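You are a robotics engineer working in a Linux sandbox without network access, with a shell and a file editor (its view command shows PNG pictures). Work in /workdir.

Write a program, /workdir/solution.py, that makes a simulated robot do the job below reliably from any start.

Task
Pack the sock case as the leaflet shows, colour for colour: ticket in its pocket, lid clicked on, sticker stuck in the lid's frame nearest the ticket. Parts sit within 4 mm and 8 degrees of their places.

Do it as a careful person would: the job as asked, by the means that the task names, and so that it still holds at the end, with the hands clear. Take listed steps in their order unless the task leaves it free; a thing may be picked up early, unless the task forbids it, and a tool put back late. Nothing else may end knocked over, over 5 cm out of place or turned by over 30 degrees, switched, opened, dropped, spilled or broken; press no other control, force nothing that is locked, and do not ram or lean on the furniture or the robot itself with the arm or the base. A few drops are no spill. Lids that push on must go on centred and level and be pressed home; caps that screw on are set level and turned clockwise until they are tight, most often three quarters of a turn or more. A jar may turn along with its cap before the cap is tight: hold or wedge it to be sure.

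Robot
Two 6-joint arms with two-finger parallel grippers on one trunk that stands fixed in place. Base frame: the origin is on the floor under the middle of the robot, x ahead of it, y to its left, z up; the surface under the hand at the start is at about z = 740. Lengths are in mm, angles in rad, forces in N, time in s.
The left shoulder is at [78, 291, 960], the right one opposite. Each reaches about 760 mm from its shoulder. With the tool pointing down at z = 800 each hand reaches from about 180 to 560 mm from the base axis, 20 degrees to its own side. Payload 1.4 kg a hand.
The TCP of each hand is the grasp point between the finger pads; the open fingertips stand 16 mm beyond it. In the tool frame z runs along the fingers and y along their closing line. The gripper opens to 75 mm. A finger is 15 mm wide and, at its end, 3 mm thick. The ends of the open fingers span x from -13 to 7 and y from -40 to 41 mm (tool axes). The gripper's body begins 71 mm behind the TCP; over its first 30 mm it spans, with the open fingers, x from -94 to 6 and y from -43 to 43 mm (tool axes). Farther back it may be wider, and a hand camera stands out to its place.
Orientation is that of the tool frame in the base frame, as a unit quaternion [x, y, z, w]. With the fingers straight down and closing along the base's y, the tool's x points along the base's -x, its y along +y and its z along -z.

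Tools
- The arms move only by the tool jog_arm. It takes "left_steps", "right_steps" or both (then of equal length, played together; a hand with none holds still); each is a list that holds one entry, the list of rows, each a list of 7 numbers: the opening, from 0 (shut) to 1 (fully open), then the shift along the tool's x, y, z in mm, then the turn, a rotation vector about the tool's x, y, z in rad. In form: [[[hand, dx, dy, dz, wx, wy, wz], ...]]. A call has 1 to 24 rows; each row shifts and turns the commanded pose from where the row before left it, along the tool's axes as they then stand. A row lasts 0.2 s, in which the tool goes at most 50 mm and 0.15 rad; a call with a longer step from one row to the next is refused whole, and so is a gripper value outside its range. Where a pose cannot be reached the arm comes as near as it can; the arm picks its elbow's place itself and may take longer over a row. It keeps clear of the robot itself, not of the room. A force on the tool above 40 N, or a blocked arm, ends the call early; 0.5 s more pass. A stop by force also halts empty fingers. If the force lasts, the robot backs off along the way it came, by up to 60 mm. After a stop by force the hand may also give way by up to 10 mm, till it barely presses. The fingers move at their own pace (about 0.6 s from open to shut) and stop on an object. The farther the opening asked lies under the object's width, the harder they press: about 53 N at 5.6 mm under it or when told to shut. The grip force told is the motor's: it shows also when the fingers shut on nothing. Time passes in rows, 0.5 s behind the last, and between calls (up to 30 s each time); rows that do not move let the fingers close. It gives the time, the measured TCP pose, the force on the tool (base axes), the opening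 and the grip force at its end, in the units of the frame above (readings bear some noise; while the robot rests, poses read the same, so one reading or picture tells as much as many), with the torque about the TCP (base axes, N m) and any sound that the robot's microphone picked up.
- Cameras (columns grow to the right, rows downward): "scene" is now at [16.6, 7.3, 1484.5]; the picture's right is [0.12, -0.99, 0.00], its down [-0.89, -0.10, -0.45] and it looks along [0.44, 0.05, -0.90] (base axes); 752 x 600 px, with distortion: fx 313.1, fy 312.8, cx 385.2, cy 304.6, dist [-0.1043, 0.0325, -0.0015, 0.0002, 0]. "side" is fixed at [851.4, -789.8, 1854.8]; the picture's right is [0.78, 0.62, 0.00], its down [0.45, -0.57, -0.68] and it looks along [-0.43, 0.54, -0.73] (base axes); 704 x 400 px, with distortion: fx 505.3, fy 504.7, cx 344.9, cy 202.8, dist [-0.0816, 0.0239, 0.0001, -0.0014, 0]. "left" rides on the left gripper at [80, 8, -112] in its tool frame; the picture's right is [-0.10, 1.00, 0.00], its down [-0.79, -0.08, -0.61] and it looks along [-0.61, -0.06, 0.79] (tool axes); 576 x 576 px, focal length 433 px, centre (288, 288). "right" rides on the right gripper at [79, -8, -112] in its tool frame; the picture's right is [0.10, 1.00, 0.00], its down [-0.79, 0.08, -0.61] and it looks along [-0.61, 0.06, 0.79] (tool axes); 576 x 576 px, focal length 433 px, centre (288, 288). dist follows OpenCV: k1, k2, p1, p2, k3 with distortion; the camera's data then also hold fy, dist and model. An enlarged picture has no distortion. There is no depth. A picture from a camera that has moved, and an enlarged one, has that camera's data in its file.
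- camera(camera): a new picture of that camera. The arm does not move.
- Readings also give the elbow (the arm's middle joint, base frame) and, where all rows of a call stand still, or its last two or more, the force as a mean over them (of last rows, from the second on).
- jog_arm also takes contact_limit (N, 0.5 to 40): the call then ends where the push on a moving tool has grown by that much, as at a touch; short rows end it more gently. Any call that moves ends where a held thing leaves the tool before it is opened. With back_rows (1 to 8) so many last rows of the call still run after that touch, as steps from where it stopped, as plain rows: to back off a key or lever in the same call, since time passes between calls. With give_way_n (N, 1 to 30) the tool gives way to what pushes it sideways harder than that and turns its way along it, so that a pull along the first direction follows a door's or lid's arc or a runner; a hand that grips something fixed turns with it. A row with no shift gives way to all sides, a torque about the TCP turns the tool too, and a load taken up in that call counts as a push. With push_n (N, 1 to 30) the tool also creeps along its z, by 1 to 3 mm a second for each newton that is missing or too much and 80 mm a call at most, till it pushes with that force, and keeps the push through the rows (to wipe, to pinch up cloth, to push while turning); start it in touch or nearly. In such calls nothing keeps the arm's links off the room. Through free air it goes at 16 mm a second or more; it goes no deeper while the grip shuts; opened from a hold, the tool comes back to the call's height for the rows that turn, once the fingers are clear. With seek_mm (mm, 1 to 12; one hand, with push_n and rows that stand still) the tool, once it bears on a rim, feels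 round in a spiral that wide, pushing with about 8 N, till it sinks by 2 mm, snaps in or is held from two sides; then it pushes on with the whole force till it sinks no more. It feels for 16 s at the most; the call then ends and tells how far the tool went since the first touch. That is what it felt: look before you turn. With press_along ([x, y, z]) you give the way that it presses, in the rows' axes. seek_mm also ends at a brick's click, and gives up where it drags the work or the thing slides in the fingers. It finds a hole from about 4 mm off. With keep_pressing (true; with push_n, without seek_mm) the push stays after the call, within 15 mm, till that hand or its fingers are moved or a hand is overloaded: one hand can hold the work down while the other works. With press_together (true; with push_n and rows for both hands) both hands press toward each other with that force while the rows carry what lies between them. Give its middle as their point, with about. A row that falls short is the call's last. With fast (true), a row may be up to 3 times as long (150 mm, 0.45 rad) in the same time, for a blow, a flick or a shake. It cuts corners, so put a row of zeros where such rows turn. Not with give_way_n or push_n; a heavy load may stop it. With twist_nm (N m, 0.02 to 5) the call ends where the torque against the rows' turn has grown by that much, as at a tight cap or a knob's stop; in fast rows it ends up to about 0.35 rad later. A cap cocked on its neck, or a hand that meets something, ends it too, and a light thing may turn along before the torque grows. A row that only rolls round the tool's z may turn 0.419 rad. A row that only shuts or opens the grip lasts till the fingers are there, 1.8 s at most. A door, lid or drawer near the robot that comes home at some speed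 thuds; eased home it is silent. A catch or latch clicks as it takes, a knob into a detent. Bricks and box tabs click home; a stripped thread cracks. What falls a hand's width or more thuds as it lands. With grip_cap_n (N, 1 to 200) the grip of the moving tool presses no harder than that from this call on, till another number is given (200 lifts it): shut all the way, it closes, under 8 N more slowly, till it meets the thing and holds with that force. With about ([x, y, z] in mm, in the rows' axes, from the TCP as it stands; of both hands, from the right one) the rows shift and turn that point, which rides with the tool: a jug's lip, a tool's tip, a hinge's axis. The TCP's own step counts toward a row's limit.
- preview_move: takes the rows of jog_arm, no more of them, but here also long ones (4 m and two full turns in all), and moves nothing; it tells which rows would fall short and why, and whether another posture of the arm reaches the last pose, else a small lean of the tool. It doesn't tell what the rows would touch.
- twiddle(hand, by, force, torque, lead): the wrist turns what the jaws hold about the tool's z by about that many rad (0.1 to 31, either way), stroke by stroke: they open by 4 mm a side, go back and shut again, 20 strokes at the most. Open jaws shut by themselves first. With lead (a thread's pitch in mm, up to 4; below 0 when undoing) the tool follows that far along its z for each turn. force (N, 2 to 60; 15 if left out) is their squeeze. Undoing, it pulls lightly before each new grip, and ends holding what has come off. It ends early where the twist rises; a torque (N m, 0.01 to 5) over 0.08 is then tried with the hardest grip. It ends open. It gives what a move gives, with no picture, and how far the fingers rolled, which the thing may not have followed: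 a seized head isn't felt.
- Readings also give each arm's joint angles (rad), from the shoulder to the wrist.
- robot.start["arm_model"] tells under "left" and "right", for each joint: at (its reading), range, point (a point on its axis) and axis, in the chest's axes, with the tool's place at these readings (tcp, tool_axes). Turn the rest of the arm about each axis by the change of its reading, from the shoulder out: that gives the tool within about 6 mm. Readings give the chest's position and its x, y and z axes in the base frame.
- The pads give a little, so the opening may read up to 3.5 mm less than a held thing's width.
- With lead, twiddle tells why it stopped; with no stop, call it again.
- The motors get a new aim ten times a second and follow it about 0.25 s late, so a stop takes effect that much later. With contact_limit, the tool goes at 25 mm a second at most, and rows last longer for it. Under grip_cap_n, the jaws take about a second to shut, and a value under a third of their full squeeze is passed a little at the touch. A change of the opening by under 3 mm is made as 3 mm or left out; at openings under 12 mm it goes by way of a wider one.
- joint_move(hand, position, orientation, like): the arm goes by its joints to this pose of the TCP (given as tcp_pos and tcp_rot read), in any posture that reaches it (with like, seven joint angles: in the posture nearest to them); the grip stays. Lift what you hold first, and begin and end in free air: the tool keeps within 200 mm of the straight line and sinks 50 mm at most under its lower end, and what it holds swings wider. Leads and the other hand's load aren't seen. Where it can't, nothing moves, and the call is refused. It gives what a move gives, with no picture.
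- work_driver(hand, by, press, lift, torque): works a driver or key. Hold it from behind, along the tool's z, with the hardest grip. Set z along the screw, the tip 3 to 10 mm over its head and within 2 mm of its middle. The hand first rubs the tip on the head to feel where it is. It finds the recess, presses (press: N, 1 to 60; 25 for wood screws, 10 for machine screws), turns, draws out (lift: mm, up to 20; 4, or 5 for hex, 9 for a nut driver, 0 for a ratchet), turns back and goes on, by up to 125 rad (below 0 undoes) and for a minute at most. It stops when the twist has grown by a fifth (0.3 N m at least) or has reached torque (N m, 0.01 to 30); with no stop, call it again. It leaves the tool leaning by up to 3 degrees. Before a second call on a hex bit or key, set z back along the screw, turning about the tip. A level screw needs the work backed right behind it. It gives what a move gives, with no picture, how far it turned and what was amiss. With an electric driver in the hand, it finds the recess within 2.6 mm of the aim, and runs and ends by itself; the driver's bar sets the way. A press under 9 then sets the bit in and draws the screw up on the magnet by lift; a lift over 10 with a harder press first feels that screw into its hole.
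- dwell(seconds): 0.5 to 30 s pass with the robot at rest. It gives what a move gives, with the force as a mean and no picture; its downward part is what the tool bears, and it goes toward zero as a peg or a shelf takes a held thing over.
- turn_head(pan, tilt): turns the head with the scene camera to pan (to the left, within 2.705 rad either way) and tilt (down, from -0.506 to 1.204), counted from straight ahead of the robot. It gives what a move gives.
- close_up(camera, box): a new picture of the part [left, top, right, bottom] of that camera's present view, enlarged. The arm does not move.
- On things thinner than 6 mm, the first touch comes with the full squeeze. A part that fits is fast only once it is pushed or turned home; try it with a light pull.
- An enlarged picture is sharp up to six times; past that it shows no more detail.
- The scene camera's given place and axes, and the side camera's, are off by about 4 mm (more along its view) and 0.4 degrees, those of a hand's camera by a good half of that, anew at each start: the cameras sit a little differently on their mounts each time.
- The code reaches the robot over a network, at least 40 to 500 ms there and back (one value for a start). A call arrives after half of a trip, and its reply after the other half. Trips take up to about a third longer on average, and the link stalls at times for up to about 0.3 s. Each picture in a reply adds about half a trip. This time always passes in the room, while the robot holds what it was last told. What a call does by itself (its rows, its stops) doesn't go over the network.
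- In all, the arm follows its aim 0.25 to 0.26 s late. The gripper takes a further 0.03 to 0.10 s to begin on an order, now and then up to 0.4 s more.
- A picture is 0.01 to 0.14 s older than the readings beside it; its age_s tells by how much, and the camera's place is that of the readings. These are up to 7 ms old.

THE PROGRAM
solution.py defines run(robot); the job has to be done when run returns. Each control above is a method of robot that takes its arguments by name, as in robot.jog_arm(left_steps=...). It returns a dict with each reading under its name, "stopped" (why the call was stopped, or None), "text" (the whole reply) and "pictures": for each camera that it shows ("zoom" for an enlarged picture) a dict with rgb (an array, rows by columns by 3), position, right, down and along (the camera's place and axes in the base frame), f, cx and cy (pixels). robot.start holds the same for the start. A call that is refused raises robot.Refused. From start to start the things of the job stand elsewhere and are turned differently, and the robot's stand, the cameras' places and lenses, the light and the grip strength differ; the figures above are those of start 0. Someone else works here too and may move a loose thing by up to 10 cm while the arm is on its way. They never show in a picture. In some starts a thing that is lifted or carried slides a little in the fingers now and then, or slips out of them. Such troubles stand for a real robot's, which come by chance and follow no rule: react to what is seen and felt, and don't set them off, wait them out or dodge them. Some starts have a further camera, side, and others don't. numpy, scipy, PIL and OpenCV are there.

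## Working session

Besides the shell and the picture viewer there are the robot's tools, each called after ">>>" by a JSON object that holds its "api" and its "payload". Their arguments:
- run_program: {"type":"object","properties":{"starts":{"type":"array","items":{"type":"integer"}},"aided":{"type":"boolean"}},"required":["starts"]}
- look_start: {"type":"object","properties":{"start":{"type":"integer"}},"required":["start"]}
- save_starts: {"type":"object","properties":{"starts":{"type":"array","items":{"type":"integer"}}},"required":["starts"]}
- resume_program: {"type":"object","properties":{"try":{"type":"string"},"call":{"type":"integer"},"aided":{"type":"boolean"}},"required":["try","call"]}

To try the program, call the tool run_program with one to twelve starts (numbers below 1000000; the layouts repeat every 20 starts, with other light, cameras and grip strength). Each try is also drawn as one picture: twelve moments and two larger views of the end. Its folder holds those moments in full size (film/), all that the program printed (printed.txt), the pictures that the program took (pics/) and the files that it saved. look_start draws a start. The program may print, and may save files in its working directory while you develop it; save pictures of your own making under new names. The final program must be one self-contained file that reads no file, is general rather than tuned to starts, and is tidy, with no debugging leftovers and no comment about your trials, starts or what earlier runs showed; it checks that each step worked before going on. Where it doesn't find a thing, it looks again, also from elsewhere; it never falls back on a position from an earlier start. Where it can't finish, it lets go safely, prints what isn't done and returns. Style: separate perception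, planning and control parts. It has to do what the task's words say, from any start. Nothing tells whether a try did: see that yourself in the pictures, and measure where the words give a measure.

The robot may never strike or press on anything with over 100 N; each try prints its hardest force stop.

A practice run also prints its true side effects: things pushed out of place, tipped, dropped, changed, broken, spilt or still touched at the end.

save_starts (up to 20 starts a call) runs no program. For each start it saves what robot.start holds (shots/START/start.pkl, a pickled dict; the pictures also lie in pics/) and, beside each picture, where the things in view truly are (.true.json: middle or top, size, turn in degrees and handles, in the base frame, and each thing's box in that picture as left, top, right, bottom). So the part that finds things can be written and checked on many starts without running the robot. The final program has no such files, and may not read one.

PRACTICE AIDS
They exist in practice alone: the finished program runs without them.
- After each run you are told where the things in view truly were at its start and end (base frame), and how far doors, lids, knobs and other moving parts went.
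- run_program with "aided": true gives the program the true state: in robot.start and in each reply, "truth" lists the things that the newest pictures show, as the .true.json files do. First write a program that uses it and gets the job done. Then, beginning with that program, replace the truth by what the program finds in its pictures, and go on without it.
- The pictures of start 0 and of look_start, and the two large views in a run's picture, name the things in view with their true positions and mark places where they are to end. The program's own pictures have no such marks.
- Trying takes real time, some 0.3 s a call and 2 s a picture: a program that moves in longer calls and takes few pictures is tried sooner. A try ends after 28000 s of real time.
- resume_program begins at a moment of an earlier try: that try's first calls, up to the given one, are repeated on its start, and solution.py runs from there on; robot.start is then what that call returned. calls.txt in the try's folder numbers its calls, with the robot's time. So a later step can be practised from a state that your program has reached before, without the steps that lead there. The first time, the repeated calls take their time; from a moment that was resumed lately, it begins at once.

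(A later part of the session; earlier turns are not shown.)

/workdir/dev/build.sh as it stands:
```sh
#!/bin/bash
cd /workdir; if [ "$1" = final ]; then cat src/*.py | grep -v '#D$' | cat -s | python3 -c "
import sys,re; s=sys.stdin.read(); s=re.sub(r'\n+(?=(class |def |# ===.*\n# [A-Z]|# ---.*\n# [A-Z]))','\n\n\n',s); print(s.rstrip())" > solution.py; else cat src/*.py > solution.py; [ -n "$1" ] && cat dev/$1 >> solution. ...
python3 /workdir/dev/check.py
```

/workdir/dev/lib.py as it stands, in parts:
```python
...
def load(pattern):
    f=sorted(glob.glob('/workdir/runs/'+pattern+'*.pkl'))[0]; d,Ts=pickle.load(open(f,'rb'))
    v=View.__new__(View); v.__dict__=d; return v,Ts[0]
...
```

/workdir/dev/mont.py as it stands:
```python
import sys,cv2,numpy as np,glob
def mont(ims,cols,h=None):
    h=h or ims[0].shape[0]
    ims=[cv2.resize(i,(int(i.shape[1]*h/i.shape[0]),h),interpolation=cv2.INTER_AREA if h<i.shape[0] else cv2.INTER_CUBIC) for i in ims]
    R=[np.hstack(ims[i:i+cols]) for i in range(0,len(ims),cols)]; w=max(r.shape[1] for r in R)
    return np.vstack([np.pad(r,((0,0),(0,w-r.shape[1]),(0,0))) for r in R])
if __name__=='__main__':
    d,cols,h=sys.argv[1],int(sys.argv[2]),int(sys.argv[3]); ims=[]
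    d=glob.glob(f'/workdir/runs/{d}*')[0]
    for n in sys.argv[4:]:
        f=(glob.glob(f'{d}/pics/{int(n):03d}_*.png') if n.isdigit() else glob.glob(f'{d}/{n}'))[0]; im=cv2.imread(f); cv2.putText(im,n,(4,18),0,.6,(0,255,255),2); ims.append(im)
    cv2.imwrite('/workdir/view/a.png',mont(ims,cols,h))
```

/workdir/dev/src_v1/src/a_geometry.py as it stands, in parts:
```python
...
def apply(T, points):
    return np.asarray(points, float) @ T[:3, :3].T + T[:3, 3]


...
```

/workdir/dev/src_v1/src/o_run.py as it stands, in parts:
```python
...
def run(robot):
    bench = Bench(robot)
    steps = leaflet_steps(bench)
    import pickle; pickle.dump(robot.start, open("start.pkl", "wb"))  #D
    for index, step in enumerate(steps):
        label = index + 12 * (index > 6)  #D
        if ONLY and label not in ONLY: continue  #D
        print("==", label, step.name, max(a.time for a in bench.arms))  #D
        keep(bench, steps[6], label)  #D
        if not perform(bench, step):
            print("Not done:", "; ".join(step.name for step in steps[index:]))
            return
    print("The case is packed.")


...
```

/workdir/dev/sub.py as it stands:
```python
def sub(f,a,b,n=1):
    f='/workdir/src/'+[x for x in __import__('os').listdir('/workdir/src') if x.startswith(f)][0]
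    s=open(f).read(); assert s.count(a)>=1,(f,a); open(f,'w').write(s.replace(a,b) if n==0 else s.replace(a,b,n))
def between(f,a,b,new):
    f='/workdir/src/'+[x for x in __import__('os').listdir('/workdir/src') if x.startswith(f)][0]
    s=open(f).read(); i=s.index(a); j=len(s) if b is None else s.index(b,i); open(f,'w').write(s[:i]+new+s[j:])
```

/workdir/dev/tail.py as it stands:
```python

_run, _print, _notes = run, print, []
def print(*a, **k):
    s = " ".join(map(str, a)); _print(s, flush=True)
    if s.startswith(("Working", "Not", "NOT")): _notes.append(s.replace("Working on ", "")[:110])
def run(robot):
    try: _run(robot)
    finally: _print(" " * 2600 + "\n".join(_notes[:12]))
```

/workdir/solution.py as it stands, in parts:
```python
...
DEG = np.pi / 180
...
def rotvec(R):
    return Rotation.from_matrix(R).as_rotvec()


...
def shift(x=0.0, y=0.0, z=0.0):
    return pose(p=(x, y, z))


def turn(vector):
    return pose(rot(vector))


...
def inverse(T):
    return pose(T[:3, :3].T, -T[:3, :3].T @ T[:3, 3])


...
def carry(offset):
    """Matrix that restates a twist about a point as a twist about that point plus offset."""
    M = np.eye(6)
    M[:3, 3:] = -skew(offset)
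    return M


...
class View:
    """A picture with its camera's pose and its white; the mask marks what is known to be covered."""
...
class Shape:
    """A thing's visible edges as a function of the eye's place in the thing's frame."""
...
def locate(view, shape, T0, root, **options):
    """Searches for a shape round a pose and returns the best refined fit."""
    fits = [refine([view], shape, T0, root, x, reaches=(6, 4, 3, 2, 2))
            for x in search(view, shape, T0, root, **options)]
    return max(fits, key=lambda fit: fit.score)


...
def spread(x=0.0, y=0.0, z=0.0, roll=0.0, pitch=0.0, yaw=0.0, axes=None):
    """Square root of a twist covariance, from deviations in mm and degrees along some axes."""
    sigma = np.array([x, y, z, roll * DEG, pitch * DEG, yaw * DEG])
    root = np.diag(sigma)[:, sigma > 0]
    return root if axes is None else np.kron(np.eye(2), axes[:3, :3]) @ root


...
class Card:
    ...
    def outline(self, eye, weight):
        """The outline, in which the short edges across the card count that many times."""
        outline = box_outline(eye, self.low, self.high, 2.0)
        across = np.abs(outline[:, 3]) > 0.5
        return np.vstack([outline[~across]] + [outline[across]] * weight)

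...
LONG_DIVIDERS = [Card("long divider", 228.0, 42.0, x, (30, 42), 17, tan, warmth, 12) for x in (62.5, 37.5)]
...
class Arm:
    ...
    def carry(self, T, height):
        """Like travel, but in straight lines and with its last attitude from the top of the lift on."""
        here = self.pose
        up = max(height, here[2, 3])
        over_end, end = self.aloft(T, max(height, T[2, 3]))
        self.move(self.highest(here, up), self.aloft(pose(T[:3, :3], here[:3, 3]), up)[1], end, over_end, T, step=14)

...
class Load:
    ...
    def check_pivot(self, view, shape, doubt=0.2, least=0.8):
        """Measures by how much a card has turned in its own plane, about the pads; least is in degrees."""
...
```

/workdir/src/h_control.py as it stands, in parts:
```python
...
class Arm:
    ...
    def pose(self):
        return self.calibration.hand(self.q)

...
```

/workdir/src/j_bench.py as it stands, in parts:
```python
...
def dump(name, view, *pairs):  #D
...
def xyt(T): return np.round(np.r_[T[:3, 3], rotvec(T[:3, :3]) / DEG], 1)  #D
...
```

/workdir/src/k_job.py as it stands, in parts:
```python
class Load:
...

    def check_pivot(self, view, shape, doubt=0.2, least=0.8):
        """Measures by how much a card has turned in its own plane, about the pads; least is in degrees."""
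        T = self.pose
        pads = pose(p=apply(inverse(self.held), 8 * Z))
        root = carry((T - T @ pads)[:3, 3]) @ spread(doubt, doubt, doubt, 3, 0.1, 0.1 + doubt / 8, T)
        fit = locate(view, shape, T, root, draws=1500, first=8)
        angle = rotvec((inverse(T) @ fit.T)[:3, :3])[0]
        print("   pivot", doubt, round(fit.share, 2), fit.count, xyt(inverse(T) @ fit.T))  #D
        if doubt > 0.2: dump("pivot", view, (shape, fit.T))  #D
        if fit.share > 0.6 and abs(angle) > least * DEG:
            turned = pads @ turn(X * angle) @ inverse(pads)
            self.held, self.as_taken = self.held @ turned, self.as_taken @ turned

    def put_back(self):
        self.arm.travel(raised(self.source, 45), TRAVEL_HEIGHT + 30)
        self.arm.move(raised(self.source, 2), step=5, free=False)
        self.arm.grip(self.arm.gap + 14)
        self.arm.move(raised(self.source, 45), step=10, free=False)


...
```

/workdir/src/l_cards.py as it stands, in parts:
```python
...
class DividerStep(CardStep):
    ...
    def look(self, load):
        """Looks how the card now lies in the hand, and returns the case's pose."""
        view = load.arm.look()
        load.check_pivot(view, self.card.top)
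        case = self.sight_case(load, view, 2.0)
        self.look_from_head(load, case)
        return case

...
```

View /workdir/view/a.png

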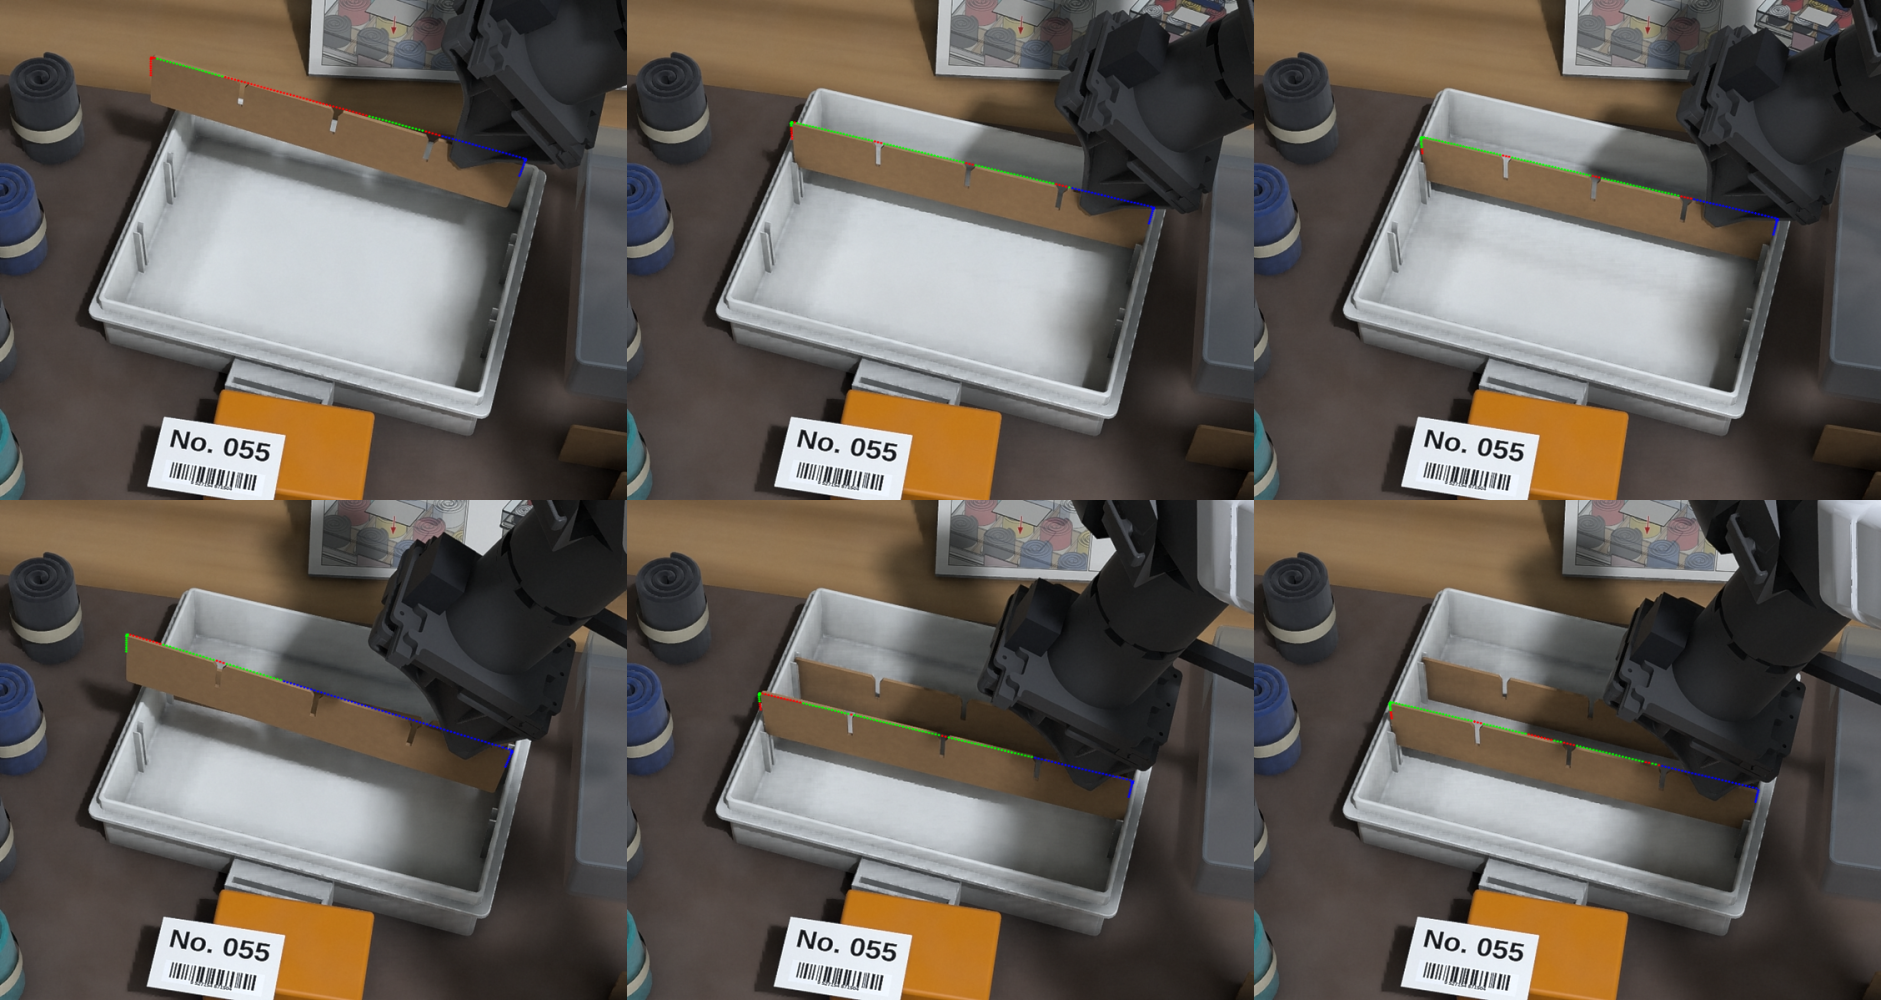

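```bash
cd /workdir; cat > /tmp/e.py <<'E'
import sys; sys.path.insert(0,'/workdir/dev')
from sub import sub,between
sub('d_','''        self.top = Shape(self.top_edges, held, 0.04)
''','''        self.top = Shape(self.top_edges, held, 0.04)
        self.whole = Shape(lambda eye: self.outline(eye, 1), held, 0.04)
''')
sub('l_','load.check_pivot(view, self.card.top, 1.0, 1.5)','load.check_pivot(view, self.card.whole, 1.0, 1.5)')
E
python3 /tmp/e.py; dev/build.sh; cat > /tmp/t.py <<'E'
import sys,pickle,glob; sys.path.insert(0,'/workdir'); import solution as S, numpy as np
from solution import *
card=LONG_DIVIDERS[0]
for f in sorted(glob.glob('/workdir/runs/05*/d*pivot.pkl'))+sorted(glob.glob('/workdir/runs/049*/d*pivot.pkl'))[::4]:
    d,(T,)=pickle.load(open(f,'rb')); v=View.__new__(View); v.__dict__.update(d); v._maps={}
    end=-1 if T[1,1]>0 else 1
    if 'start0' in f or 'start8' in f: end=-1 if T[1,1]>0 else 1
    pads=shift(0,end*84,33); out=[]
    for a in (0,-8,5,14,22):
        T0=T@pads@turn(X*a*DEG*-end)@inverse(pads)
        root=carry((T0-T0@pads)[:3,3])@spread(1,1,1,4,.1,.22,T0)
        fit=locate(v,card.whole,T0,root,draws=1500,first=8)
        out.append('%.2f/%4.1f'%(fit.share,rotvec((inverse(T)@fit.T)[:3,:3])[0]/DEG))
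    _print=S._print; _print(f[14:-10],*out)
E
python3 /tmp/t.py
```

```text
050_start158/d020 0.52/ 2.0 0.52/ 1.9 0.52/ 2.0 0.51/ 2.1 0.04/27.1
050_start158/d022 0.91/ 0.2 0.91/ 0.1 0.91/ 0.3 0.91/ 0.2 0.83/ 0.5
050_start158/d024 0.80/ 0.5 0.80/ 0.4 0.80/ 0.5 0.79/ 0.5 0.72/ 0.7
050_start158/d033 0.83/ 0.1 0.82/-0.0 0.82/ 0.1 0.83/ 0.0 0.69/ 0.2
050_start158/d035 0.61/ 0.2 0.60/ 0.1 0.60/ 0.2 0.60/ 0.1 0.51/ 0.5
050_start158/d037 0.86/ 0.3 0.85/ 0.2 0.86/ 0.3 0.82/ 0.2 0.77/ 0.4
049_start0/d020 0.72/ 0.3 0.76/ 0.5 0.73/ 0.3 0.74/ 0.2 0.03/-25.0
049_start0/d036 0.91/-0.2 0.91/-0.0 0.92/-0.3 0.91/-0.4 0.04/-28.9
049_start1/d034 0.86/ 0.0 0.86/-0.2 0.86/ 0.0 0.86/-0.1 0.01/27.4
049_start11/d037 0.84/ 0.2 0.85/ 0.0 0.85/ 0.2 0.83/ 0.2 0.04/20.2
049_start11/d045 0.88/ 0.4 0.85/ 0.1 0.88/ 0.5 0.87/ 0.7 0.07/24.9
049_start13/d028 0.81/ 0.6 0.81/ 0.6 0.81/ 0.7 0.81/ 0.7 0.81/ 0.7
049_start13/d044 0.55/ 0.7 0.54/ 0.5 0.55/ 0.7 0.51/ 0.6 0.46/ 0.9
049_start13/d052 0.74/ 0.7 0.76/ 0.7 0.74/ 0.8 0.72/ 0.7 0.63/ 0.8
049_start13/d063 0.56/ 0.4 0.57/ 0.3 0.56/ 0.5 0.55/ 0.4 0.03/26.2
049_start158/d022 0.91/ 0.1 0.91/ 0.1 0.91/ 0.2 0.92/ 0.2 0.79/ 0.4
049_start158/d038 0.59/ 0.2 0.59/ 0.1 0.60/ 0.2 0.59/ 0.1 0.53/ 0.5
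049_start8/d032 0.95/ 0.2 0.95/ 0.3 0.95/ 0.1 0.95/-0.0 0.07/-18.2
```

```bash
cd /workdir; cat > /tmp/e.py <<'E'
import sys; sys.path.insert(0,'/workdir/dev')
from sub import sub,between
between('k_','    def check_pivot(','    def put_back','''    def check_pivot(self, view, shape, slip, share, least):
        """Measures by how much a card has turned in its own plane, about the pads.

        The turn counts if that share of the edges agrees and it is at least that many degrees.
        """
        T, pads = self.pose, pose(p=apply(inverse(self.held), 8 * Z))
        fit = locate(view, shape, T, carry((T - T @ pads)[:3, 3]) @ spread(*slip, T), draws=1500, first=8)
        angle = rotvec((inverse(T) @ fit.T)[:3, :3])[0]
        print("   pivot", slip[0], round(fit.share, 2), fit.count, xyt(inverse(T) @ fit.T))  #D
        if slip[0] > 0.2: dump("pivot", view, (shape, fit.T))  #D
        if fit.share > share and abs(angle) > least * DEG:
            turned = pads @ turn(X * angle) @ inverse(pads)
            self.held, self.as_taken = self.held @ turned, self.as_taken @ turned

''')
sub('l_','load.check_pivot(view, self.card.whole, 1.0, 1.5)','load.check_pivot(view, self.card.whole, (1, 1, 1, 5, 0.1, 0.25), 0.45, 1.5)')
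sub('l_','load.check_pivot(view, self.card.top)','load.check_pivot(view, self.card.top, (0.2, 0.2, 0.2, 3, 0.1, 0.1), 0.6, 0.8)')
sub('o_','''            print("Not done:", "; ".join(step.name for step in steps[index:]))''','''            print("Not done:", "; ".join(dict.fromkeys(step.name for step in steps[index:])))''')
E
python3 /tmp/e.py; dev/build.sh; df -h /workdir | tail -1
```

```text
/dev/vda        252G   39G   43G  48% /
```

>>> {"api": "run_program", "payload": {"starts": [121,123,124,125,127,129,133,178]}}

```text
start 121: the program ran to its end; ended at 1997 s after 918 calls; force stops 0; side effects: none; picture: runs/051_start121/film.png
truly, at the start (base frame, mm): long divider middle [446.0, -210.0, 774.0], turned -90.0 degrees; long divider middle [421.0, -210.0, 774.0], turned -90.0 degrees; short divider middle [396.0, -210.0, 774.0], turned -90.0 degrees; short divider middle [371.0, -210.0, 774.0], turned -90.0 degrees; short divider middle [346.0, -210.0, 774.0], turned -90.0 degrees; pink ticket middle [321.0, -210.0, 786.0], turned -90.0 degrees; teal rolled face cloth middle [402.0, 335.0, 782.0], turned -88.0 degrees; white rolled face cloth middle [623.0, 337.0, 782.0], turned -26.0 degrees; white rolled face cloth middle [610.0, 510.0, 782.0], turned 4.0 degrees; teal rolled face cloth middle [371.0, 425.0, 782.0], turned -115.0 degrees; red sock roll middle [341.0, 313.0, 782.0], turned -3.0 degrees; yellow sock roll middle [575.0, 430.0, 782.0], turned -89.0 degrees; red sock roll middle [493.0, 519.0, 782.0], turned -7.0 degrees; yellow sock roll middle [505.0, 369.0, 782.0], turned 73.0 degrees; black sock roll middle [610.0, 264.0, 782.0], turned -74.0 degrees; black sock roll middle [397.0, 236.0, 782.0], turned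 -100.0 degrees
truly, at the end (base frame, mm): long divider middle [557.0, 58.0, 774.0], turned -98.0 degrees; long divider middle [500.0, 65.0, 774.0], turned -98.0 degrees; short divider middle [537.0, 118.0, 774.0], turned -6.0 degrees; short divider middle [529.0, 61.0, 774.0], turned 174.0 degrees; short divider middle [521.0, 4.0, 774.0], turned 174.0 degrees; pink ticket middle [422.0, 78.0, 786.0], turned -98.0 degrees; teal rolled face cloth middle [597.0, 139.0, 786.0], turned -113.0 degrees; white rolled face cloth middle [582.0, 25.0, 786.0], turned -56.0 degrees; white rolled face cloth middle [587.0, 81.0, 786.0], turned -81.0 degrees; teal rolled face cloth middle [570.0, -32.0, 786.0], turned 156.0 degrees; red sock roll middle [540.0, 149.0, 786.0], turned -19.0 degrees; yellow sock roll middle [532.0, 92.0, 786.0], turned -71.0 degrees; red sock roll middle [525.0, 33.0, 786.0], turned -6.0 degrees; yellow sock roll middle [514.0, -25.0, 786.0], turned -1.0 degrees; black sock roll middle [475.0, 98.0, 786.0], turned -45.0 degrees; black sock roll middle [483.0, 156.0, 786.0], turned -99.0 degrees
                                                                                                                                                                                                                                                                                                                                                                                                                                                                                                                                                                                                                                                                                                                                                                                                                                                                                                                                                                                                                                                                                                                                                                                                                                                                                                              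                                                                                                                                                                                                                                                                                                                                                                                                                                                                                                                                                                                                                                                                                                                                                                                                                                                                                                                                                                                                                                                                                                                                                                                        a teal roll in its cell: the left hand's camera doesn't show the teal roll where it should be

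start 123: the program ran to its end; ended at 1930 s after 942 calls; force stops 0; side effects: none; picture: runs/051_start123/film.png
truly, at the start (base frame, mm): long divider middle [346.0, -310.0, 774.0], turned -90.0 degrees; long divider middle [321.0, -310.0, 774.0], turned -90.0 degrees; short divider middle [296.0, -310.0, 774.0], turned -90.0 degrees; short divider middle [271.0, -310.0, 774.0], turned -90.0 degrees; short divider middle [246.0, -310.0, 774.0], turned -90.0 degrees; pink ticket middle [221.0, -310.0, 786.0], turned -90.0 degrees; teal rolled face cloth middle [255.0, 246.0, 782.0], turned 18.0 degrees; white rolled face cloth middle [546.0, 246.0, 782.0], turned 93.0 degrees; white rolled face cloth middle [522.0, 422.0, 782.0], turned -85.0 degrees; teal rolled face cloth middle [244.0, 417.0, 782.0], turned -144.0 degrees; red sock roll middle [421.0, 234.0, 782.0], turned -147.0 degrees; yellow sock roll middle [509.0, 309.0, 782.0], turned 96.0 degrees; red sock roll middle [421.0, 428.0, 782.0], turned 165.0 degrees; yellow sock roll middle [415.0, 328.0, 782.0], turned -121.0 degrees; black sock roll middle [510.0, 164.0, 782.0], turned -74.0 degrees; black sock roll middle [330.0, 182.0, 782.0], turned 99.0 degrees
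truly, at the end (base frame, mm): long divider middle [486.0, -9.0, 774.0], turned 90.0 degrees; long divider middle [428.0, -9.0, 774.0], turned 90.0 degrees; short divider middle [456.0, 50.0, 774.0], turned 0.0 degrees; short divider middle [457.0, -8.0, 774.0], turned 0.0 degrees; short divider middle [456.0, -67.0, 774.0], turned 0.0 degrees; pink ticket middle [350.0, -8.0, 786.0], turned -90.0 degrees; teal rolled face cloth middle [515.0, -96.0, 786.0], turned 66.0 degrees; white rolled face cloth middle [515.0, -38.0, 786.0], turned 47.0 degrees; white rolled face cloth middle [515.0, 20.0, 786.0], turned -159.0 degrees; teal rolled face cloth middle [514.0, 78.0, 786.0], turned 158.0 degrees; red sock roll middle [458.0, -38.0, 786.0], turned -177.0 degrees; yellow sock roll middle [455.0, 20.0, 786.0], turned 56.0 degrees; red sock roll middle [456.0, 77.0, 786.0], turned 118.0 degrees; yellow sock roll middle [455.0, -94.0, 786.0], turned 179.0 degrees; black sock roll middle [397.0, 20.0, 786.0], turned 121.0 degrees; black sock roll middle [397.0, 78.0, 786.0], turned 99.0 degrees
                                                                                                                                                                                                                                                                                                                                                                                                                                                                                                                                                                                                                                                                                                                                                                                                                                                                                                                                                                                                                                                                                                                                                                                                                                                                                                                                      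                                                                                                                                                                                                                                                                                                                                                                                                                         a teal roll in its cell: the left hand's camera doesn't show the teal roll where it should be
the sticker stuck in its frame: the sticker isn't seen in the hand
the sticker stuck in its frame: the sticker isn't seen in the hand
the sticker stuck in its frame: the sticker isn't seen in the hand
the sticker stuck in its frame: the sticker isn't seen in the hand
the sticker stuck in its frame: the sticker isn't seen in the hand
the sticker stuck in its frame: the sticker isn't seen in the hand
the sticker stuck in its frame: the sticker isn't seen in the hand
the sticker stuck in its frame: the sticker isn't seen in the hand
the sticker stuck in its frame: the sticker isn't seen in the hand
the sticker stuck in its frame: the sticker isn't seen in the hand
Not done: the sticker stuck in its frame

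start 124: the program ran to its end; ended at 1625 s after 806 calls; force stops 0; side effects: none; picture: runs/051_start124/film.png
truly, at the start (base frame, mm): long divider middle [346.0, -260.0, 774.0], turned -90.0 degrees; long divider middle [321.0, -260.0, 774.0], turned -90.0 degrees; short divider middle [296.0, -260.0, 774.0], turned -90.0 degrees; short divider middle [271.0, -260.0, 774.0], turned -90.0 degrees; short divider middle [246.0, -260.0, 774.0], turned -90.0 degrees; pink ticket middle [221.0, -260.0, 786.0], turned -90.0 degrees; teal rolled face cloth middle [341.0, 275.0, 782.0], turned -176.0 degrees; white rolled face cloth middle [463.0, 470.0, 782.0], turned 145.0 degrees; white rolled face cloth middle [535.0, 458.0, 782.0], turned -4.0 degrees; teal rolled face cloth middle [284.0, 364.0, 782.0], turned -160.0 degrees; red sock roll middle [415.0, 296.0, 782.0], turned 98.0 degrees; yellow sock roll middle [256.0, 278.0, 782.0], turned -78.0 degrees; red sock roll middle [362.0, 462.0, 782.0], turned 52.0 degrees; yellow sock roll middle [429.0, 368.0, 782.0], turned -179.0 degrees; black sock roll middle [510.0, 214.0, 782.0], turned -74.0 degrees; black sock roll middle [284.0, 163.0, 782.0], turned 60.0 degrees
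truly, at the end (base frame, mm): long divider middle [486.0, 39.0, 774.0], turned -90.0 degrees; long divider middle [428.0, 39.0, 774.0], turned -90.0 degrees; short divider middle [458.0, 97.0, 774.0], turned 179.0 degrees; short divider middle [457.0, 39.0, 774.0], turned 180.0 degrees; short divider middle [458.0, -19.0, 774.0], turned -180.0 degrees; pink ticket middle [350.0, 40.0, 786.0], turned -91.0 degrees; teal rolled face cloth middle [513.0, -46.0, 786.0], turned 140.0 degrees; white rolled face cloth middle [515.0, 9.0, 786.0], turned 54.0 degrees; white rolled face cloth middle [515.0, 69.0, 786.0], turned -79.0 degrees; teal rolled face cloth middle [514.0, 126.0, 786.0], turned 172.0 degrees; red sock roll middle [457.0, 125.0, 786.0], turned 68.0 degrees; yellow sock roll middle [457.0, -48.0, 786.0], turned -49.0 degrees; red sock roll middle [455.0, 11.0, 786.0], turned -24.0 degrees; yellow sock roll middle [455.0, 69.0, 786.0], turned 30.0 degrees; black sock roll middle [398.0, 68.0, 786.0], turned 166.0 degrees; black sock roll middle [400.0, 127.0, 786.0], turned 60.0 degrees

start 125: the program ran to its end; ended at 1770 s after 768 calls; force stops 0; side effects: none; picture: runs/051_start125/film.png
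truly, at the start (base frame, mm): long divider middle [346.0, -310.0, 774.0], turned -90.0 degrees; long divider middle [321.0, -310.0, 774.0], turned -90.0 degrees; short divider middle [296.0, -310.0, 774.0], turned -90.0 degrees; short divider middle [271.0, -310.0, 774.0], turned -90.0 degrees; short divider middle [246.0, -310.0, 774.0], turned -90.0 degrees; pink ticket middle [221.0, -310.0, 786.0], turned -90.0 degrees; teal rolled face cloth middle [237.0, 185.0, 782.0], turned -81.0 degrees; white rolled face cloth middle [554.0, 203.0, 782.0], turned 9.0 degrees; white rolled face cloth middle [437.0, 420.0, 782.0], turned -8.0 degrees; teal rolled face cloth middle [320.0, 328.0, 782.0], turned 51.0 degrees; red sock roll middle [417.0, 324.0, 782.0], turned 2.0 degrees; yellow sock roll middle [510.0, 328.0, 782.0], turned 145.0 degrees; red sock roll middle [241.0, 278.0, 782.0], turned -73.0 degrees; yellow sock roll middle [534.0, 416.0, 782.0], turned -119.0 degrees; black sock roll middle [371.0, 242.0, 782.0], turned -22.0 degrees; black sock roll middle [273.0, 104.0, 782.0], turned -23.0 degrees
truly, at the end (base frame, mm): long divider middle [486.0, -10.0, 774.0], turned 90.0 degrees; long divider middle [428.0, -10.0, 774.0], turned 90.0 degrees; short divider middle [457.0, 49.0, 774.0], turned 0.0 degrees; short divider middle [457.0, -9.0, 774.0], turned 0.0 degrees; short divider middle [457.0, -67.0, 774.0], turned -1.0 degrees; pink ticket middle [352.0, -10.0, 786.0], turned -90.0 degrees; teal rolled face cloth middle [513.0, -95.0, 786.0], turned -36.0 degrees; white rolled face cloth middle [514.0, -37.0, 786.0], turned -50.0 degrees; white rolled face cloth middle [514.0, 18.0, 786.0], turned -81.0 degrees; teal rolled face cloth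 middle [513.0, 77.0, 786.0], turned 20.0 degrees; red sock roll middle [457.0, 77.0, 786.0], turned -28.0 degrees; yellow sock roll middle [456.0, 20.0, 786.0], turned 100.0 degrees; red sock roll middle [456.0, -37.0, 786.0], turned -163.0 degrees; yellow sock roll middle [456.0, -97.0, 786.0], turned 167.0 degrees; black sock roll middle [397.0, 20.0, 786.0], turned -51.0 degrees; black sock roll middle [398.0, 79.0, 786.0], turned -10.0 degrees

start 127: the program ran to its end; ended at 1675 s after 827 calls; force stops 0; side effects: none; picture: runs/051_start127/film.png
truly, at the start (base frame, mm): long divider middle [346.0, -310.0, 774.0], turned -90.0 degrees; long divider middle [321.0, -310.0, 774.0], turned -90.0 degrees; short divider middle [296.0, -310.0, 774.0], turned -90.0 degrees; short divider middle [271.0, -310.0, 774.0], turned -90.0 degrees; short divider middle [246.0, -310.0, 774.0], turned -90.0 degrees; pink ticket middle [221.0, -310.0, 786.0], turned -90.0 degrees; teal rolled face cloth middle [320.0, 246.0, 782.0], turned -90.0 degrees; white rolled face cloth middle [435.0, 299.0, 782.0], turned 81.0 degrees; white rolled face cloth middle [531.0, 407.0, 782.0], turned 98.0 degrees; teal rolled face cloth middle [320.0, 328.0, 782.0], turned 51.0 degrees; red sock roll middle [387.0, 233.0, 782.0], turned 97.0 degrees; yellow sock roll middle [510.0, 328.0, 782.0], turned 145.0 degrees; red sock roll middle [394.0, 406.0, 782.0], turned -93.0 degrees; yellow sock roll middle [297.0, 410.0, 782.0], turned 78.0 degrees; black sock roll middle [537.0, 167.0, 782.0], turned -46.0 degrees; black sock roll middle [246.0, 204.0, 782.0], turned -163.0 degrees
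truly, at the end (base frame, mm): long divider middle [486.0, -9.0, 774.0], turned 90.0 degrees; long divider middle [428.0, -9.0, 774.0], turned 90.0 degrees; short divider middle [457.0, 48.0, 774.0], turned 0.0 degrees; short divider middle [457.0, -9.0, 774.0], turned 0.0 degrees; short divider middle [457.0, -67.0, 774.0], turned 0.0 degrees; pink ticket middle [349.0, -10.0, 786.0], turned -90.0 degrees; teal rolled face cloth middle [515.0, 78.0, 786.0], turned -108.0 degrees; white rolled face cloth middle [515.0, 21.0, 786.0], turned 20.0 degrees; white rolled face cloth middle [517.0, -36.0, 786.0], turned 22.0 degrees; teal rolled face cloth middle [516.0, -95.0, 786.0], turned -53.0 degrees; red sock roll middle [458.0, -38.0, 786.0], turned 67.0 degrees; yellow sock roll middle [457.0, 20.0, 786.0], turned 100.0 degrees; red sock roll middle [456.0, 79.0, 786.0], turned -140.0 degrees; yellow sock roll middle [456.0, -94.0, 786.0], turned -41.0 degrees; black sock roll middle [399.0, 19.0, 786.0], turned -76.0 degrees; black sock roll middle [398.0, 77.0, 786.0], turned -163.0 degrees
                                                                                                                                                                                                                                                                                                                                                                                                                                                                                                                                                                                                                                                                                                                                                                                                                                                                                                                                                                                                                                                                                                                                                                                                                                                                                                                                   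                                                                                                                                                                                                                                                                                                                                                                                                                                                                                                                                                                                                                                                                                                                                                                                                                                                                                                                                                                                                                                                                                                                                                  a teal roll in its cell: the left arm was stopped: stopped in row 6 (left hand): the held thing left the tool;

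start 129: the program ran to its end; ended at 1591 s after 838 calls; force stops 0; side effects: none; picture: runs/051_start129/film.png
truly, at the start (base frame, mm): long divider middle [346.0, -410.0, 774.0], turned -90.0 degrees; long divider middle [321.0, -410.0, 774.0], turned -90.0 degrees; short divider middle [296.0, -410.0, 774.0], turned -90.0 degrees; short divider middle [271.0, -410.0, 774.0], turned -90.0 degrees; short divider middle [246.0, -410.0, 774.0], turned -90.0 degrees; pink ticket middle [221.0, -410.0, 786.0], turned -90.0 degrees; teal rolled face cloth middle [336.0, 142.0, 782.0], turned 50.0 degrees; white rolled face cloth middle [493.0, 175.0, 782.0], turned -11.0 degrees; white rolled face cloth middle [520.0, 324.0, 782.0], turned -103.0 degrees; teal rolled face cloth middle [267.0, 228.0, 782.0], turned -52.0 degrees; red sock roll middle [358.0, 227.0, 782.0], turned 72.0 degrees; yellow sock roll middle [624.0, 239.0, 763.0], turned 97.0 degrees; red sock roll middle [415.0, 310.0, 782.0], turned -168.0 degrees; yellow sock roll middle [257.0, 146.0, 782.0], turned 2.0 degrees; black sock roll middle [556.0, 62.0, 782.0], turned 100.0 degrees; black sock roll middle [265.0, 30.0, 782.0], turned -4.0 degrees
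truly, at the end (base frame, mm): long divider middle [485.0, -109.0, 774.0], turned 90.0 degrees; long divider middle [427.0, -109.0, 774.0], turned 90.0 degrees; short divider middle [457.0, -51.0, 774.0], turned -1.0 degrees; short divider middle [456.0, -109.0, 774.0], turned 0.0 degrees; short divider middle [456.0, -167.0, 774.0], turned 0.0 degrees; pink ticket middle [350.0, -112.0, 786.0], turned -90.0 degrees; teal rolled face cloth middle [515.0, -23.0, 786.0], turned 49.0 degrees; white rolled face cloth middle [515.0, -139.0, 786.0], turned -84.0 degrees; white rolled face cloth middle [516.0, -81.0, 786.0], turned -148.0 degrees; teal rolled face cloth middle [512.0, -196.0, 786.0], turned -81.0 degrees; red sock roll middle [456.0, -21.0, 786.0], turned 41.0 degrees; yellow sock roll middle [456.0, -196.0, 786.0], turned 41.0 degrees; red sock roll middle [454.0, -138.0, 786.0], turned 134.0 degrees; yellow sock roll middle [454.0, -80.0, 786.0], turned 16.0 degrees; black sock roll middle [397.0, -80.0, 786.0], turned 85.0 degrees; black sock roll middle [399.0, -23.0, 786.0], turned 26.0 degrees
                                                                                                                                                                                                                                                                                                                                                                                                                                                                                                                                                                                                                                                                                                                                                                                                                                                                                                                                                                                                                                                                                                                                                                                                                                                                                                                    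                                                                                                                                                                                                                                                                                                                                                                                                                                                                                                                                                                                                                                                                                                                                                                                                                                                                                                                                                                                                                                                                                                                                                                                a white roll in its cell: the left hand's camera doesn't show the white roll where it should be

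start 133: the program ran to its end; ended at 1732 s after 832 calls; force stops 0; side effects: none; picture: runs/051_start133/film.png
truly, at the start (base frame, mm): long divider middle [446.0, -210.0, 774.0], turned -90.0 degrees; long divider middle [421.0, -210.0, 774.0], turned -90.0 degrees; short divider middle [396.0, -210.0, 774.0], turned -90.0 degrees; short divider middle [371.0, -210.0, 774.0], turned -90.0 degrees; short divider middle [346.0, -210.0, 774.0], turned -90.0 degrees; pink ticket middle [321.0, -210.0, 786.0], turned -90.0 degrees; teal rolled face cloth middle [523.0, 259.0, 782.0], turned 162.0 degrees; white rolled face cloth middle [527.0, 427.0, 782.0], turned -124.0 degrees; white rolled face cloth middle [521.0, 500.0, 782.0], turned 96.0 degrees; teal rolled face cloth middle [342.0, 436.0, 782.0], turned -94.0 degrees; red sock roll middle [433.0, 526.0, 782.0], turned -124.0 degrees; yellow sock roll middle [624.0, 430.0, 782.0], turned -42.0 degrees; red sock roll middle [340.0, 321.0, 782.0], turned 88.0 degrees; yellow sock roll middle [446.0, 283.0, 782.0], turned -81.0 degrees; black sock roll middle [610.0, 264.0, 782.0], turned -74.0 degrees; black sock roll middle [359.0, 185.0, 782.0], turned 120.0 degrees
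truly, at the end (base frame, mm): long divider middle [563.0, 59.0, 774.0], turned -96.0 degrees; long divider middle [505.0, 66.0, 774.0], turned -97.0 degrees; short divider middle [541.0, 120.0, 774.0], turned -7.0 degrees; short divider middle [535.0, 63.0, 774.0], turned 173.0 degrees; short divider middle [527.0, 5.0, 774.0], turned 174.0 degrees; pink ticket middle [426.0, 74.0, 786.0], turned -97.0 degrees; teal rolled face cloth middle [581.0, -30.0, 786.0], turned 101.0 degrees; white rolled face cloth middle [594.0, 84.0, 786.0], turned -108.0 degrees; white rolled face cloth middle [587.0, 28.0, 786.0], turned 5.0 degrees; teal rolled face cloth middle [601.0, 143.0, 786.0], turned -138.0 degrees; red sock roll middle [543.0, 150.0, 786.0], turned -170.0 degrees; yellow sock roll middle [537.0, 91.0, 786.0], turned -25.0 degrees; red sock roll middle [527.0, 35.0, 786.0], turned 87.0 degrees; yellow sock roll middle [524.0, -22.0, 786.0], turned -139.0 degrees; black sock roll middle [478.0, 99.0, 786.0], turned -42.0 degrees; black sock roll middle [487.0, 157.0, 786.0], turned 120.0 degrees

start 178: the program ran to its end; ended at 1955 s after 927 calls; force stops 0; side effects: none; picture: runs/051_start178/film.png
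truly, at the start (base frame, mm): long divider middle [446.0, -210.0, 774.0], turned -90.0 degrees; long divider middle [421.0, -210.0, 774.0], turned -90.0 degrees; short divider middle [396.0, -210.0, 774.0], turned -90.0 degrees; short divider middle [371.0, -210.0, 774.0], turned -90.0 degrees; short divider middle [346.0, -210.0, 774.0], turned -90.0 degrees; pink ticket middle [321.0, -210.0, 786.0], turned -90.0 degrees; teal rolled face cloth middle [417.0, 370.0, 782.0], turned -120.0 degrees; white rolled face cloth middle [632.0, 427.0, 782.0], turned -122.0 degrees; white rolled face cloth middle [727.0, 522.0, 764.0], turned 83.0 degrees; teal rolled face cloth middle [348.0, 234.0, 782.0], turned 3.0 degrees; red sock roll middle [515.0, 346.0, 782.0], turned 98.0 degrees; yellow sock roll middle [576.0, 528.0, 782.0], turned 168.0 degrees; red sock roll middle [496.0, 463.0, 782.0], turned -69.0 degrees; yellow sock roll middle [349.0, 451.0, 782.0], turned -84.0 degrees; black sock roll middle [610.0, 264.0, 782.0], turned -74.0 degrees; black sock roll middle [430.0, 262.0, 782.0], turned -23.0 degrees
truly, at the end (base frame, mm): long divider middle [563.0, 60.0, 774.0], turned -97.0 degrees; long divider middle [506.0, 67.0, 774.0], turned -97.0 degrees; short divider middle [541.0, 122.0, 774.0], turned -7.0 degrees; short divider middle [535.0, 64.0, 774.0], turned 173.0 degrees; short divider middle [529.0, 7.0, 774.0], turned 173.0 degrees; pink ticket middle [429.0, 76.0, 786.0], turned -97.0 degrees; teal rolled face cloth middle [581.0, -26.0, 786.0], turned -164.0 degrees; white rolled face cloth middle [595.0, 86.0, 786.0], turned -120.0 degrees; white rolled face cloth middle [587.0, 30.0, 786.0], turned 20.0 degrees; teal rolled face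 cloth middle [599.0, 145.0, 786.0], turned 5.0 degrees; red sock roll middle [531.0, 37.0, 786.0], turned 40.0 degrees; yellow sock roll middle [536.0, 93.0, 786.0], turned 169.0 degrees; red sock roll middle [543.0, 152.0, 786.0], turned -96.0 degrees; yellow sock roll middle [523.0, -20.0, 786.0], turned 169.0 degrees; black sock roll middle [478.0, 100.0, 786.0], turned -48.0 degrees; black sock roll middle [484.0, 158.0, 786.0], turned -38.0 degrees
                                                                                                                                                                                                                                                                                                                                                                                                                                                                                                                                                                                                                                                                                                                                                                                                                                                                                                                                                                                                                                                                                                                                                                                                                                                                                                                                                                                                                                                                                                                                                                                                                                                                                                                                                                                                                                                                                                                                                                                                                     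                                                                                                                                                                                                                                                                                                                                                                         a white roll stood up: the left hand's camera doesn't show the lying white roll where it should be
a white roll stood up: the left hand's camera doesn't show the lying white roll where it should be
```

```bash
cd /workdir; awk '/^== 21/{p=1} p' runs/051_start123/printed.txt | grep -av "^         \|^ *$" | cut -c1-190 | head -90; grep -a "fingers\|offsets\|cal " runs/051_start123/printed.txt | head -14; python3 - <<'E'
import glob,cv2,sys
sys.path.insert(0,'dev')
from mont import mont
fs=sorted(glob.glob('runs/051_start123/d*.png'))
k=[i for i,f in enumerate(fs) if f.endswith('_sticker.png')]
print([fs[i][-20:] for i in k])
sel=[]
for i in k[:2]+k[-1:]: sel+=fs[i-1:i+3]
ims=[]
for f in sel:
    im=cv2.imread(f); cv2.putText(im,f.split('/')[-1],(4,24),0,.9,(0,255,255),2); ims.append(im)
cv2.imwrite('view/a.png',mont(ims,4,420))
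E
```

```text
== 21 the sticker stuck in its frame 1520.5
  find lid [458.8  -7.6 789.2   0.    0.   -0.3] 0.92
  find sticker's block [281.2 -37.5 749.    0.    0.    0.1] 0.76
  sticker [-17.2  37.9  50.5   0.    0.   -0.1]
   sight sticker 1.0 86 [-2.7  0.1  3.6 -0.2 -0.3  0.3]
     settle 2 [ 0.2 -0.3  0.3  0.1  0.3  0.4]
   gap 0.8 [-1.3 -3.  -0.5  0.8 -0.1  0.5]
   sight lid 0.62 89 [-3.  -0.3  1.2 -0.3  0.2  0.1]
   sticker off 0.32 24 [-2.7  1.1  0.   0.   0.  -7. ] [ 1.6 -4.6 24.7 30.  -0.4  0.1]
Working on the sticker stuck in its frame: the sticker isn't seen in the hand
  find case [457.2  -5.9 749.    0.    0.   -0.2] 0.62
  find case [457.2  -7.3 749.    0.    0.   -0.2] 0.62
  find case [457.3  -7.3 749.    0.    0.   -0.2] 0.62
  find case [457.2  -5.9 749.    0.    0.   -0.2] 0.62
   sight lid 0.75 77 [-3.2 -1.1  1.1 -0.3  0.1  0. ]
   sticker off 0.25 19 [-1.8 -6.2  0.  -0.   0.  -0.1] [ 0.7 -4.2 24.1 30.  -0.2 -0. ]
Working on the sticker stuck in its frame: the sticker isn't seen in the hand
  find lid [458.8  -7.6 789.2   0.    0.   -0.3] 0.93
  find sticker's block [281.1 -37.1 749.    0.    0.    0.2] 0.79
  sticker [-7.1 21.5 50.5  0.   0.  -0.1]
   sight sticker 0.53 44 [ -3.  -11.9   3.2  -0.6  -0.1  -0.3]
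     settle 10 [ 1.9 -1.4  1.1 -0.8 -0.7  0.2]
   gap 0.0 [ -6.8 -14.6  -1.1   2.8  -0.9   1.1]
   sight lid 0.64 104 [-2.5 -0.5  1.1 -0.3  0.4 -0. ]
   sticker off 0.2 15 [ 0.  -0.5  0.   0.   0.   0.2] [ 6.1 -9.  31.  28.9 -1.2  0.1]
Working on the sticker stuck in its frame: the sticker isn't seen in the hand
  find case [457.3  -7.3 749.    0.    0.   -0.2] 0.61
  find case [457.3  -7.3 749.    0.    0.   -0.2] 0.64
  find case [457.2  -7.3 749.    0.    0.   -0.2] 0.63
  find case [457.3  -7.3 749.    0.    0.   -0.2] 0.62
   sight lid 0.69 69 [-2.8 -0.6  1.9 -0.4 -0.1  0.2]
   sticker off 0.26 20 [-0.6 -4.7  0.  -0.   0.   0.3] [ 1.3 -5.8 23.9 30.1 -0.7 -0.1]
Working on the sticker stuck in its frame: the sticker isn't seen in the hand
  find lid [458.8  -7.6 789.2   0.    0.   -0.3] 0.93
  find sticker's block [281.6 -45.3 749.    0.    0.   -0.1] 0.8
  sticker [-7.3 24.1 50.5  0.   0.   0.1]
   sight sticker 0.35 28 [-1.3  4.4 -0.2  0.1  0.1 -0. ]
     settle 3 [-0.5  0.   0.5  0.5  0.6 -0. ]
   gap 0.0 [ 0.6  0.9  1.   0.1 -0.   0. ]
   sight lid 0.65 91 [-2.9 -0.4  1.3 -0.3  0.2 -0. ]
   sticker off 0.25 19 [-1.2 -5.9  0.   0.   0.  -0.1] [ 2.1 -4.6 23.6 30.  -0.1  0.1]
Working on the sticker stuck in its frame: the sticker isn't seen in the hand
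  find case [457.2  -7.3 749.    0.    0.   -0.2] 0.63
  find case [457.2  -5.8 749.    0.    0.   -0.2] 0.63
  find case [457.3  -7.3 749.    0.    0.   -0.2] 0.61
  find case [457.3  -7.3 749.    0.    0.   -0.2] 0.61
   sight lid 0.76 88 [-3.1 -1.   1.  -0.3  0.3 -0.1]
   sticker off 0.25 19 [-0.4 -5.9  0.   0.  -0.  -0. ] [ 0.3 -4.6 23.7 30.2 -0.3 -0. ]
Working on the sticker stuck in its frame: the sticker isn't seen in the hand
  find lid [458.8  -7.6 789.2   0.    0.   -0.3] 0.94
  find sticker's block [281.6 -45.3 749.    0.    0.   -0. ] 0.92
  sticker [-7.2 23.8 50.5  0.   0.   0.1]
   sight sticker 0.38 31 [-1.4  3.9 -1.   0.1  0.1 -0.1]
     settle 3 [-0.  -0.3 -0.2  0.7  0.1  0.2]
   gap 0.5 [-0.9 -3.1  0.2  0.1 -0.2  0.2]
   sight lid 0.63 88 [-2.7 -0.5  0.9 -0.3  0.4 -0.1]
   sticker off 0.26 20 [ 0.1 -5.3  0.  -0.   0.   0.2] [ 1.  -5.1 23.6 29.9 -0.3 -0.2]
     settle 6 [-0.9  0.4 -0.3  0.9  0.6 -1.1]
   lying [-1.2  0.4 -1.2  0.1  0.4 -0. ]
   sticker off 0.0 0 [ 0.  0.  0.  0. -0. -0.] [0. 0. 0. 0. 0. 0.]
Working on the sticker stuck in its frame: the sticker isn't seen in the hand
  find case [457.3  -7.3 749.    0.    0.   -0.2] 0.63
  find case [457.2  -7.3 749.    0.    0.   -0.2] 0.63
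  find case [457.2  -7.3 749.    0.    0.   -0.2] 0.6
   sight lid 0.69 69 [-3.  -0.6  1.3 -0.3 -0.1  0.1]
   sticker off 0.26 20 [ 0.2 -5.6  0.   0.  -0.   0.1] [ 0.1 -4.9 23.3 29.9 -0.2 -0.2]
     settle 6 [ 1.3 -0.6  2.5  0.8  0.2 -1.5]
   lying [ 2.2 -0.   1.6  0.1 -0.6 -0.3]
   sticker off 0.0 0 [ 0.  0. -0.  0.  0.  0.] [0. 0. 0. 0. 0. 0.]
Working on the sticker stuck in its frame: the sticker isn't seen in the hand
  find lid [458.8  -7.5 789.2   0.    0.   -0.4] 0.94
  find sticker's block [281.6 -45.3 749.    0.    0.   -0. ] 0.96
  sticker [-7.2 23.8 50.5  0.   0.  -0.1]
   sight sticker 0.41 33 [-1.1  4.1 -1.1  0.2  0.1  0.2]
     settle 2 [ 0.9 -0.5  0.   0.   0.2  0.2]
   gap 0.0 [-2.9 -0.5 -0.1  0.1 -0.2  0.1]
   sight lid 0.61 85 [-2.8 -0.4  1.2 -0.3  0.3 -0.1]
   sticker off 0.22 17 [-3.9 -3.8  0.  -0.   0.   0.1] [ 4.3 -6.3 27.3 29.9 -0.4 -0. ]
Working on the sticker stuck in its frame: the sticker isn't seen in the hand
  find case [457.2  -7.3 749.    0.    0.   -0.2] 0.63
  find case [457.3  -7.3 749.    0.    0.   -0.2] 0.61
  find case [457.3  -7.3 749.    0.    0.   -0.2] 0.61
  find case [457.3  -5.8 749.    0.    0.   -0.2] 0.61
   sight lid 0.78 80 [-3.1 -1.4  1.  -0.4  0.2 -0.2]
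   sticker off 0.26 20 [-2.8 -5.9  0.  -0.  -0.  -0.3] [ 0.4 -4.5 23.3 29.8  0.1  0.2]
Working on the sticker stuck in its frame: the sticker isn't seen in the hand
Not done: the sticker stuck in its frame
the sticker stuck in its frame: the sticker isn't seen in the hand
the sticker stuck in its frame: the sticker isn't seen in the hand
the sticker stuck in its frame: the sticker isn't seen in the hand
  cal [361.7  55.6 934.8] 0.9 197 [ -4.5 -11.2   5.5  -1.7  -0.1  -0.6]
  cal [375.2 -16.  896.5] 0.75 150 [ 1.1 -2.2  0.3 -0.2 -0.4  0. ]
  cal [448.7  87.3 911.8] 0.92 193 [ 0.7  4.4 -0.1 -0.1 -0.   0. ]
  cal [387.2  35.9 896.5] 0.9 183 [-0.4 -0.3  0.1  0.1  0.1  0. ]
  fingers [ 1.1 -1.2 -2.4] 0.87
  offsets [ 0.   -0.16  0.37  0.81 -1.   -0.31]
  cal [359.9 -67.8 934.4] 0.87 193 [-6.  -2.4 -0.2  1.5  2.  -1.6]
  cal [375.2   1.7 896.1] 0.81 164 [-0.5  0.4 -0.1  0.2 -0.1 -0.1]
  cal [ 447.9 -102.4  911.4] 0.76 165 [ 0.2 -1.4  0.5 -0.1 -0.1 -0. ]
  cal [385.7 -48.8 896.1] 0.91 187 [-0.8 -0.  -1.4 -0.   0.3  0. ]
  fingers [-1.8 -1.1 -1.1] 0.93
  offsets [ 0.98 -0.32  0.38 -0.56  2.09 -1.12]
['123/d175_sticker.png', '123/d186_sticker.png', '123/d197_sticker.png', '123/d208_sticker.png', '123/d220_sticker.png']
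```

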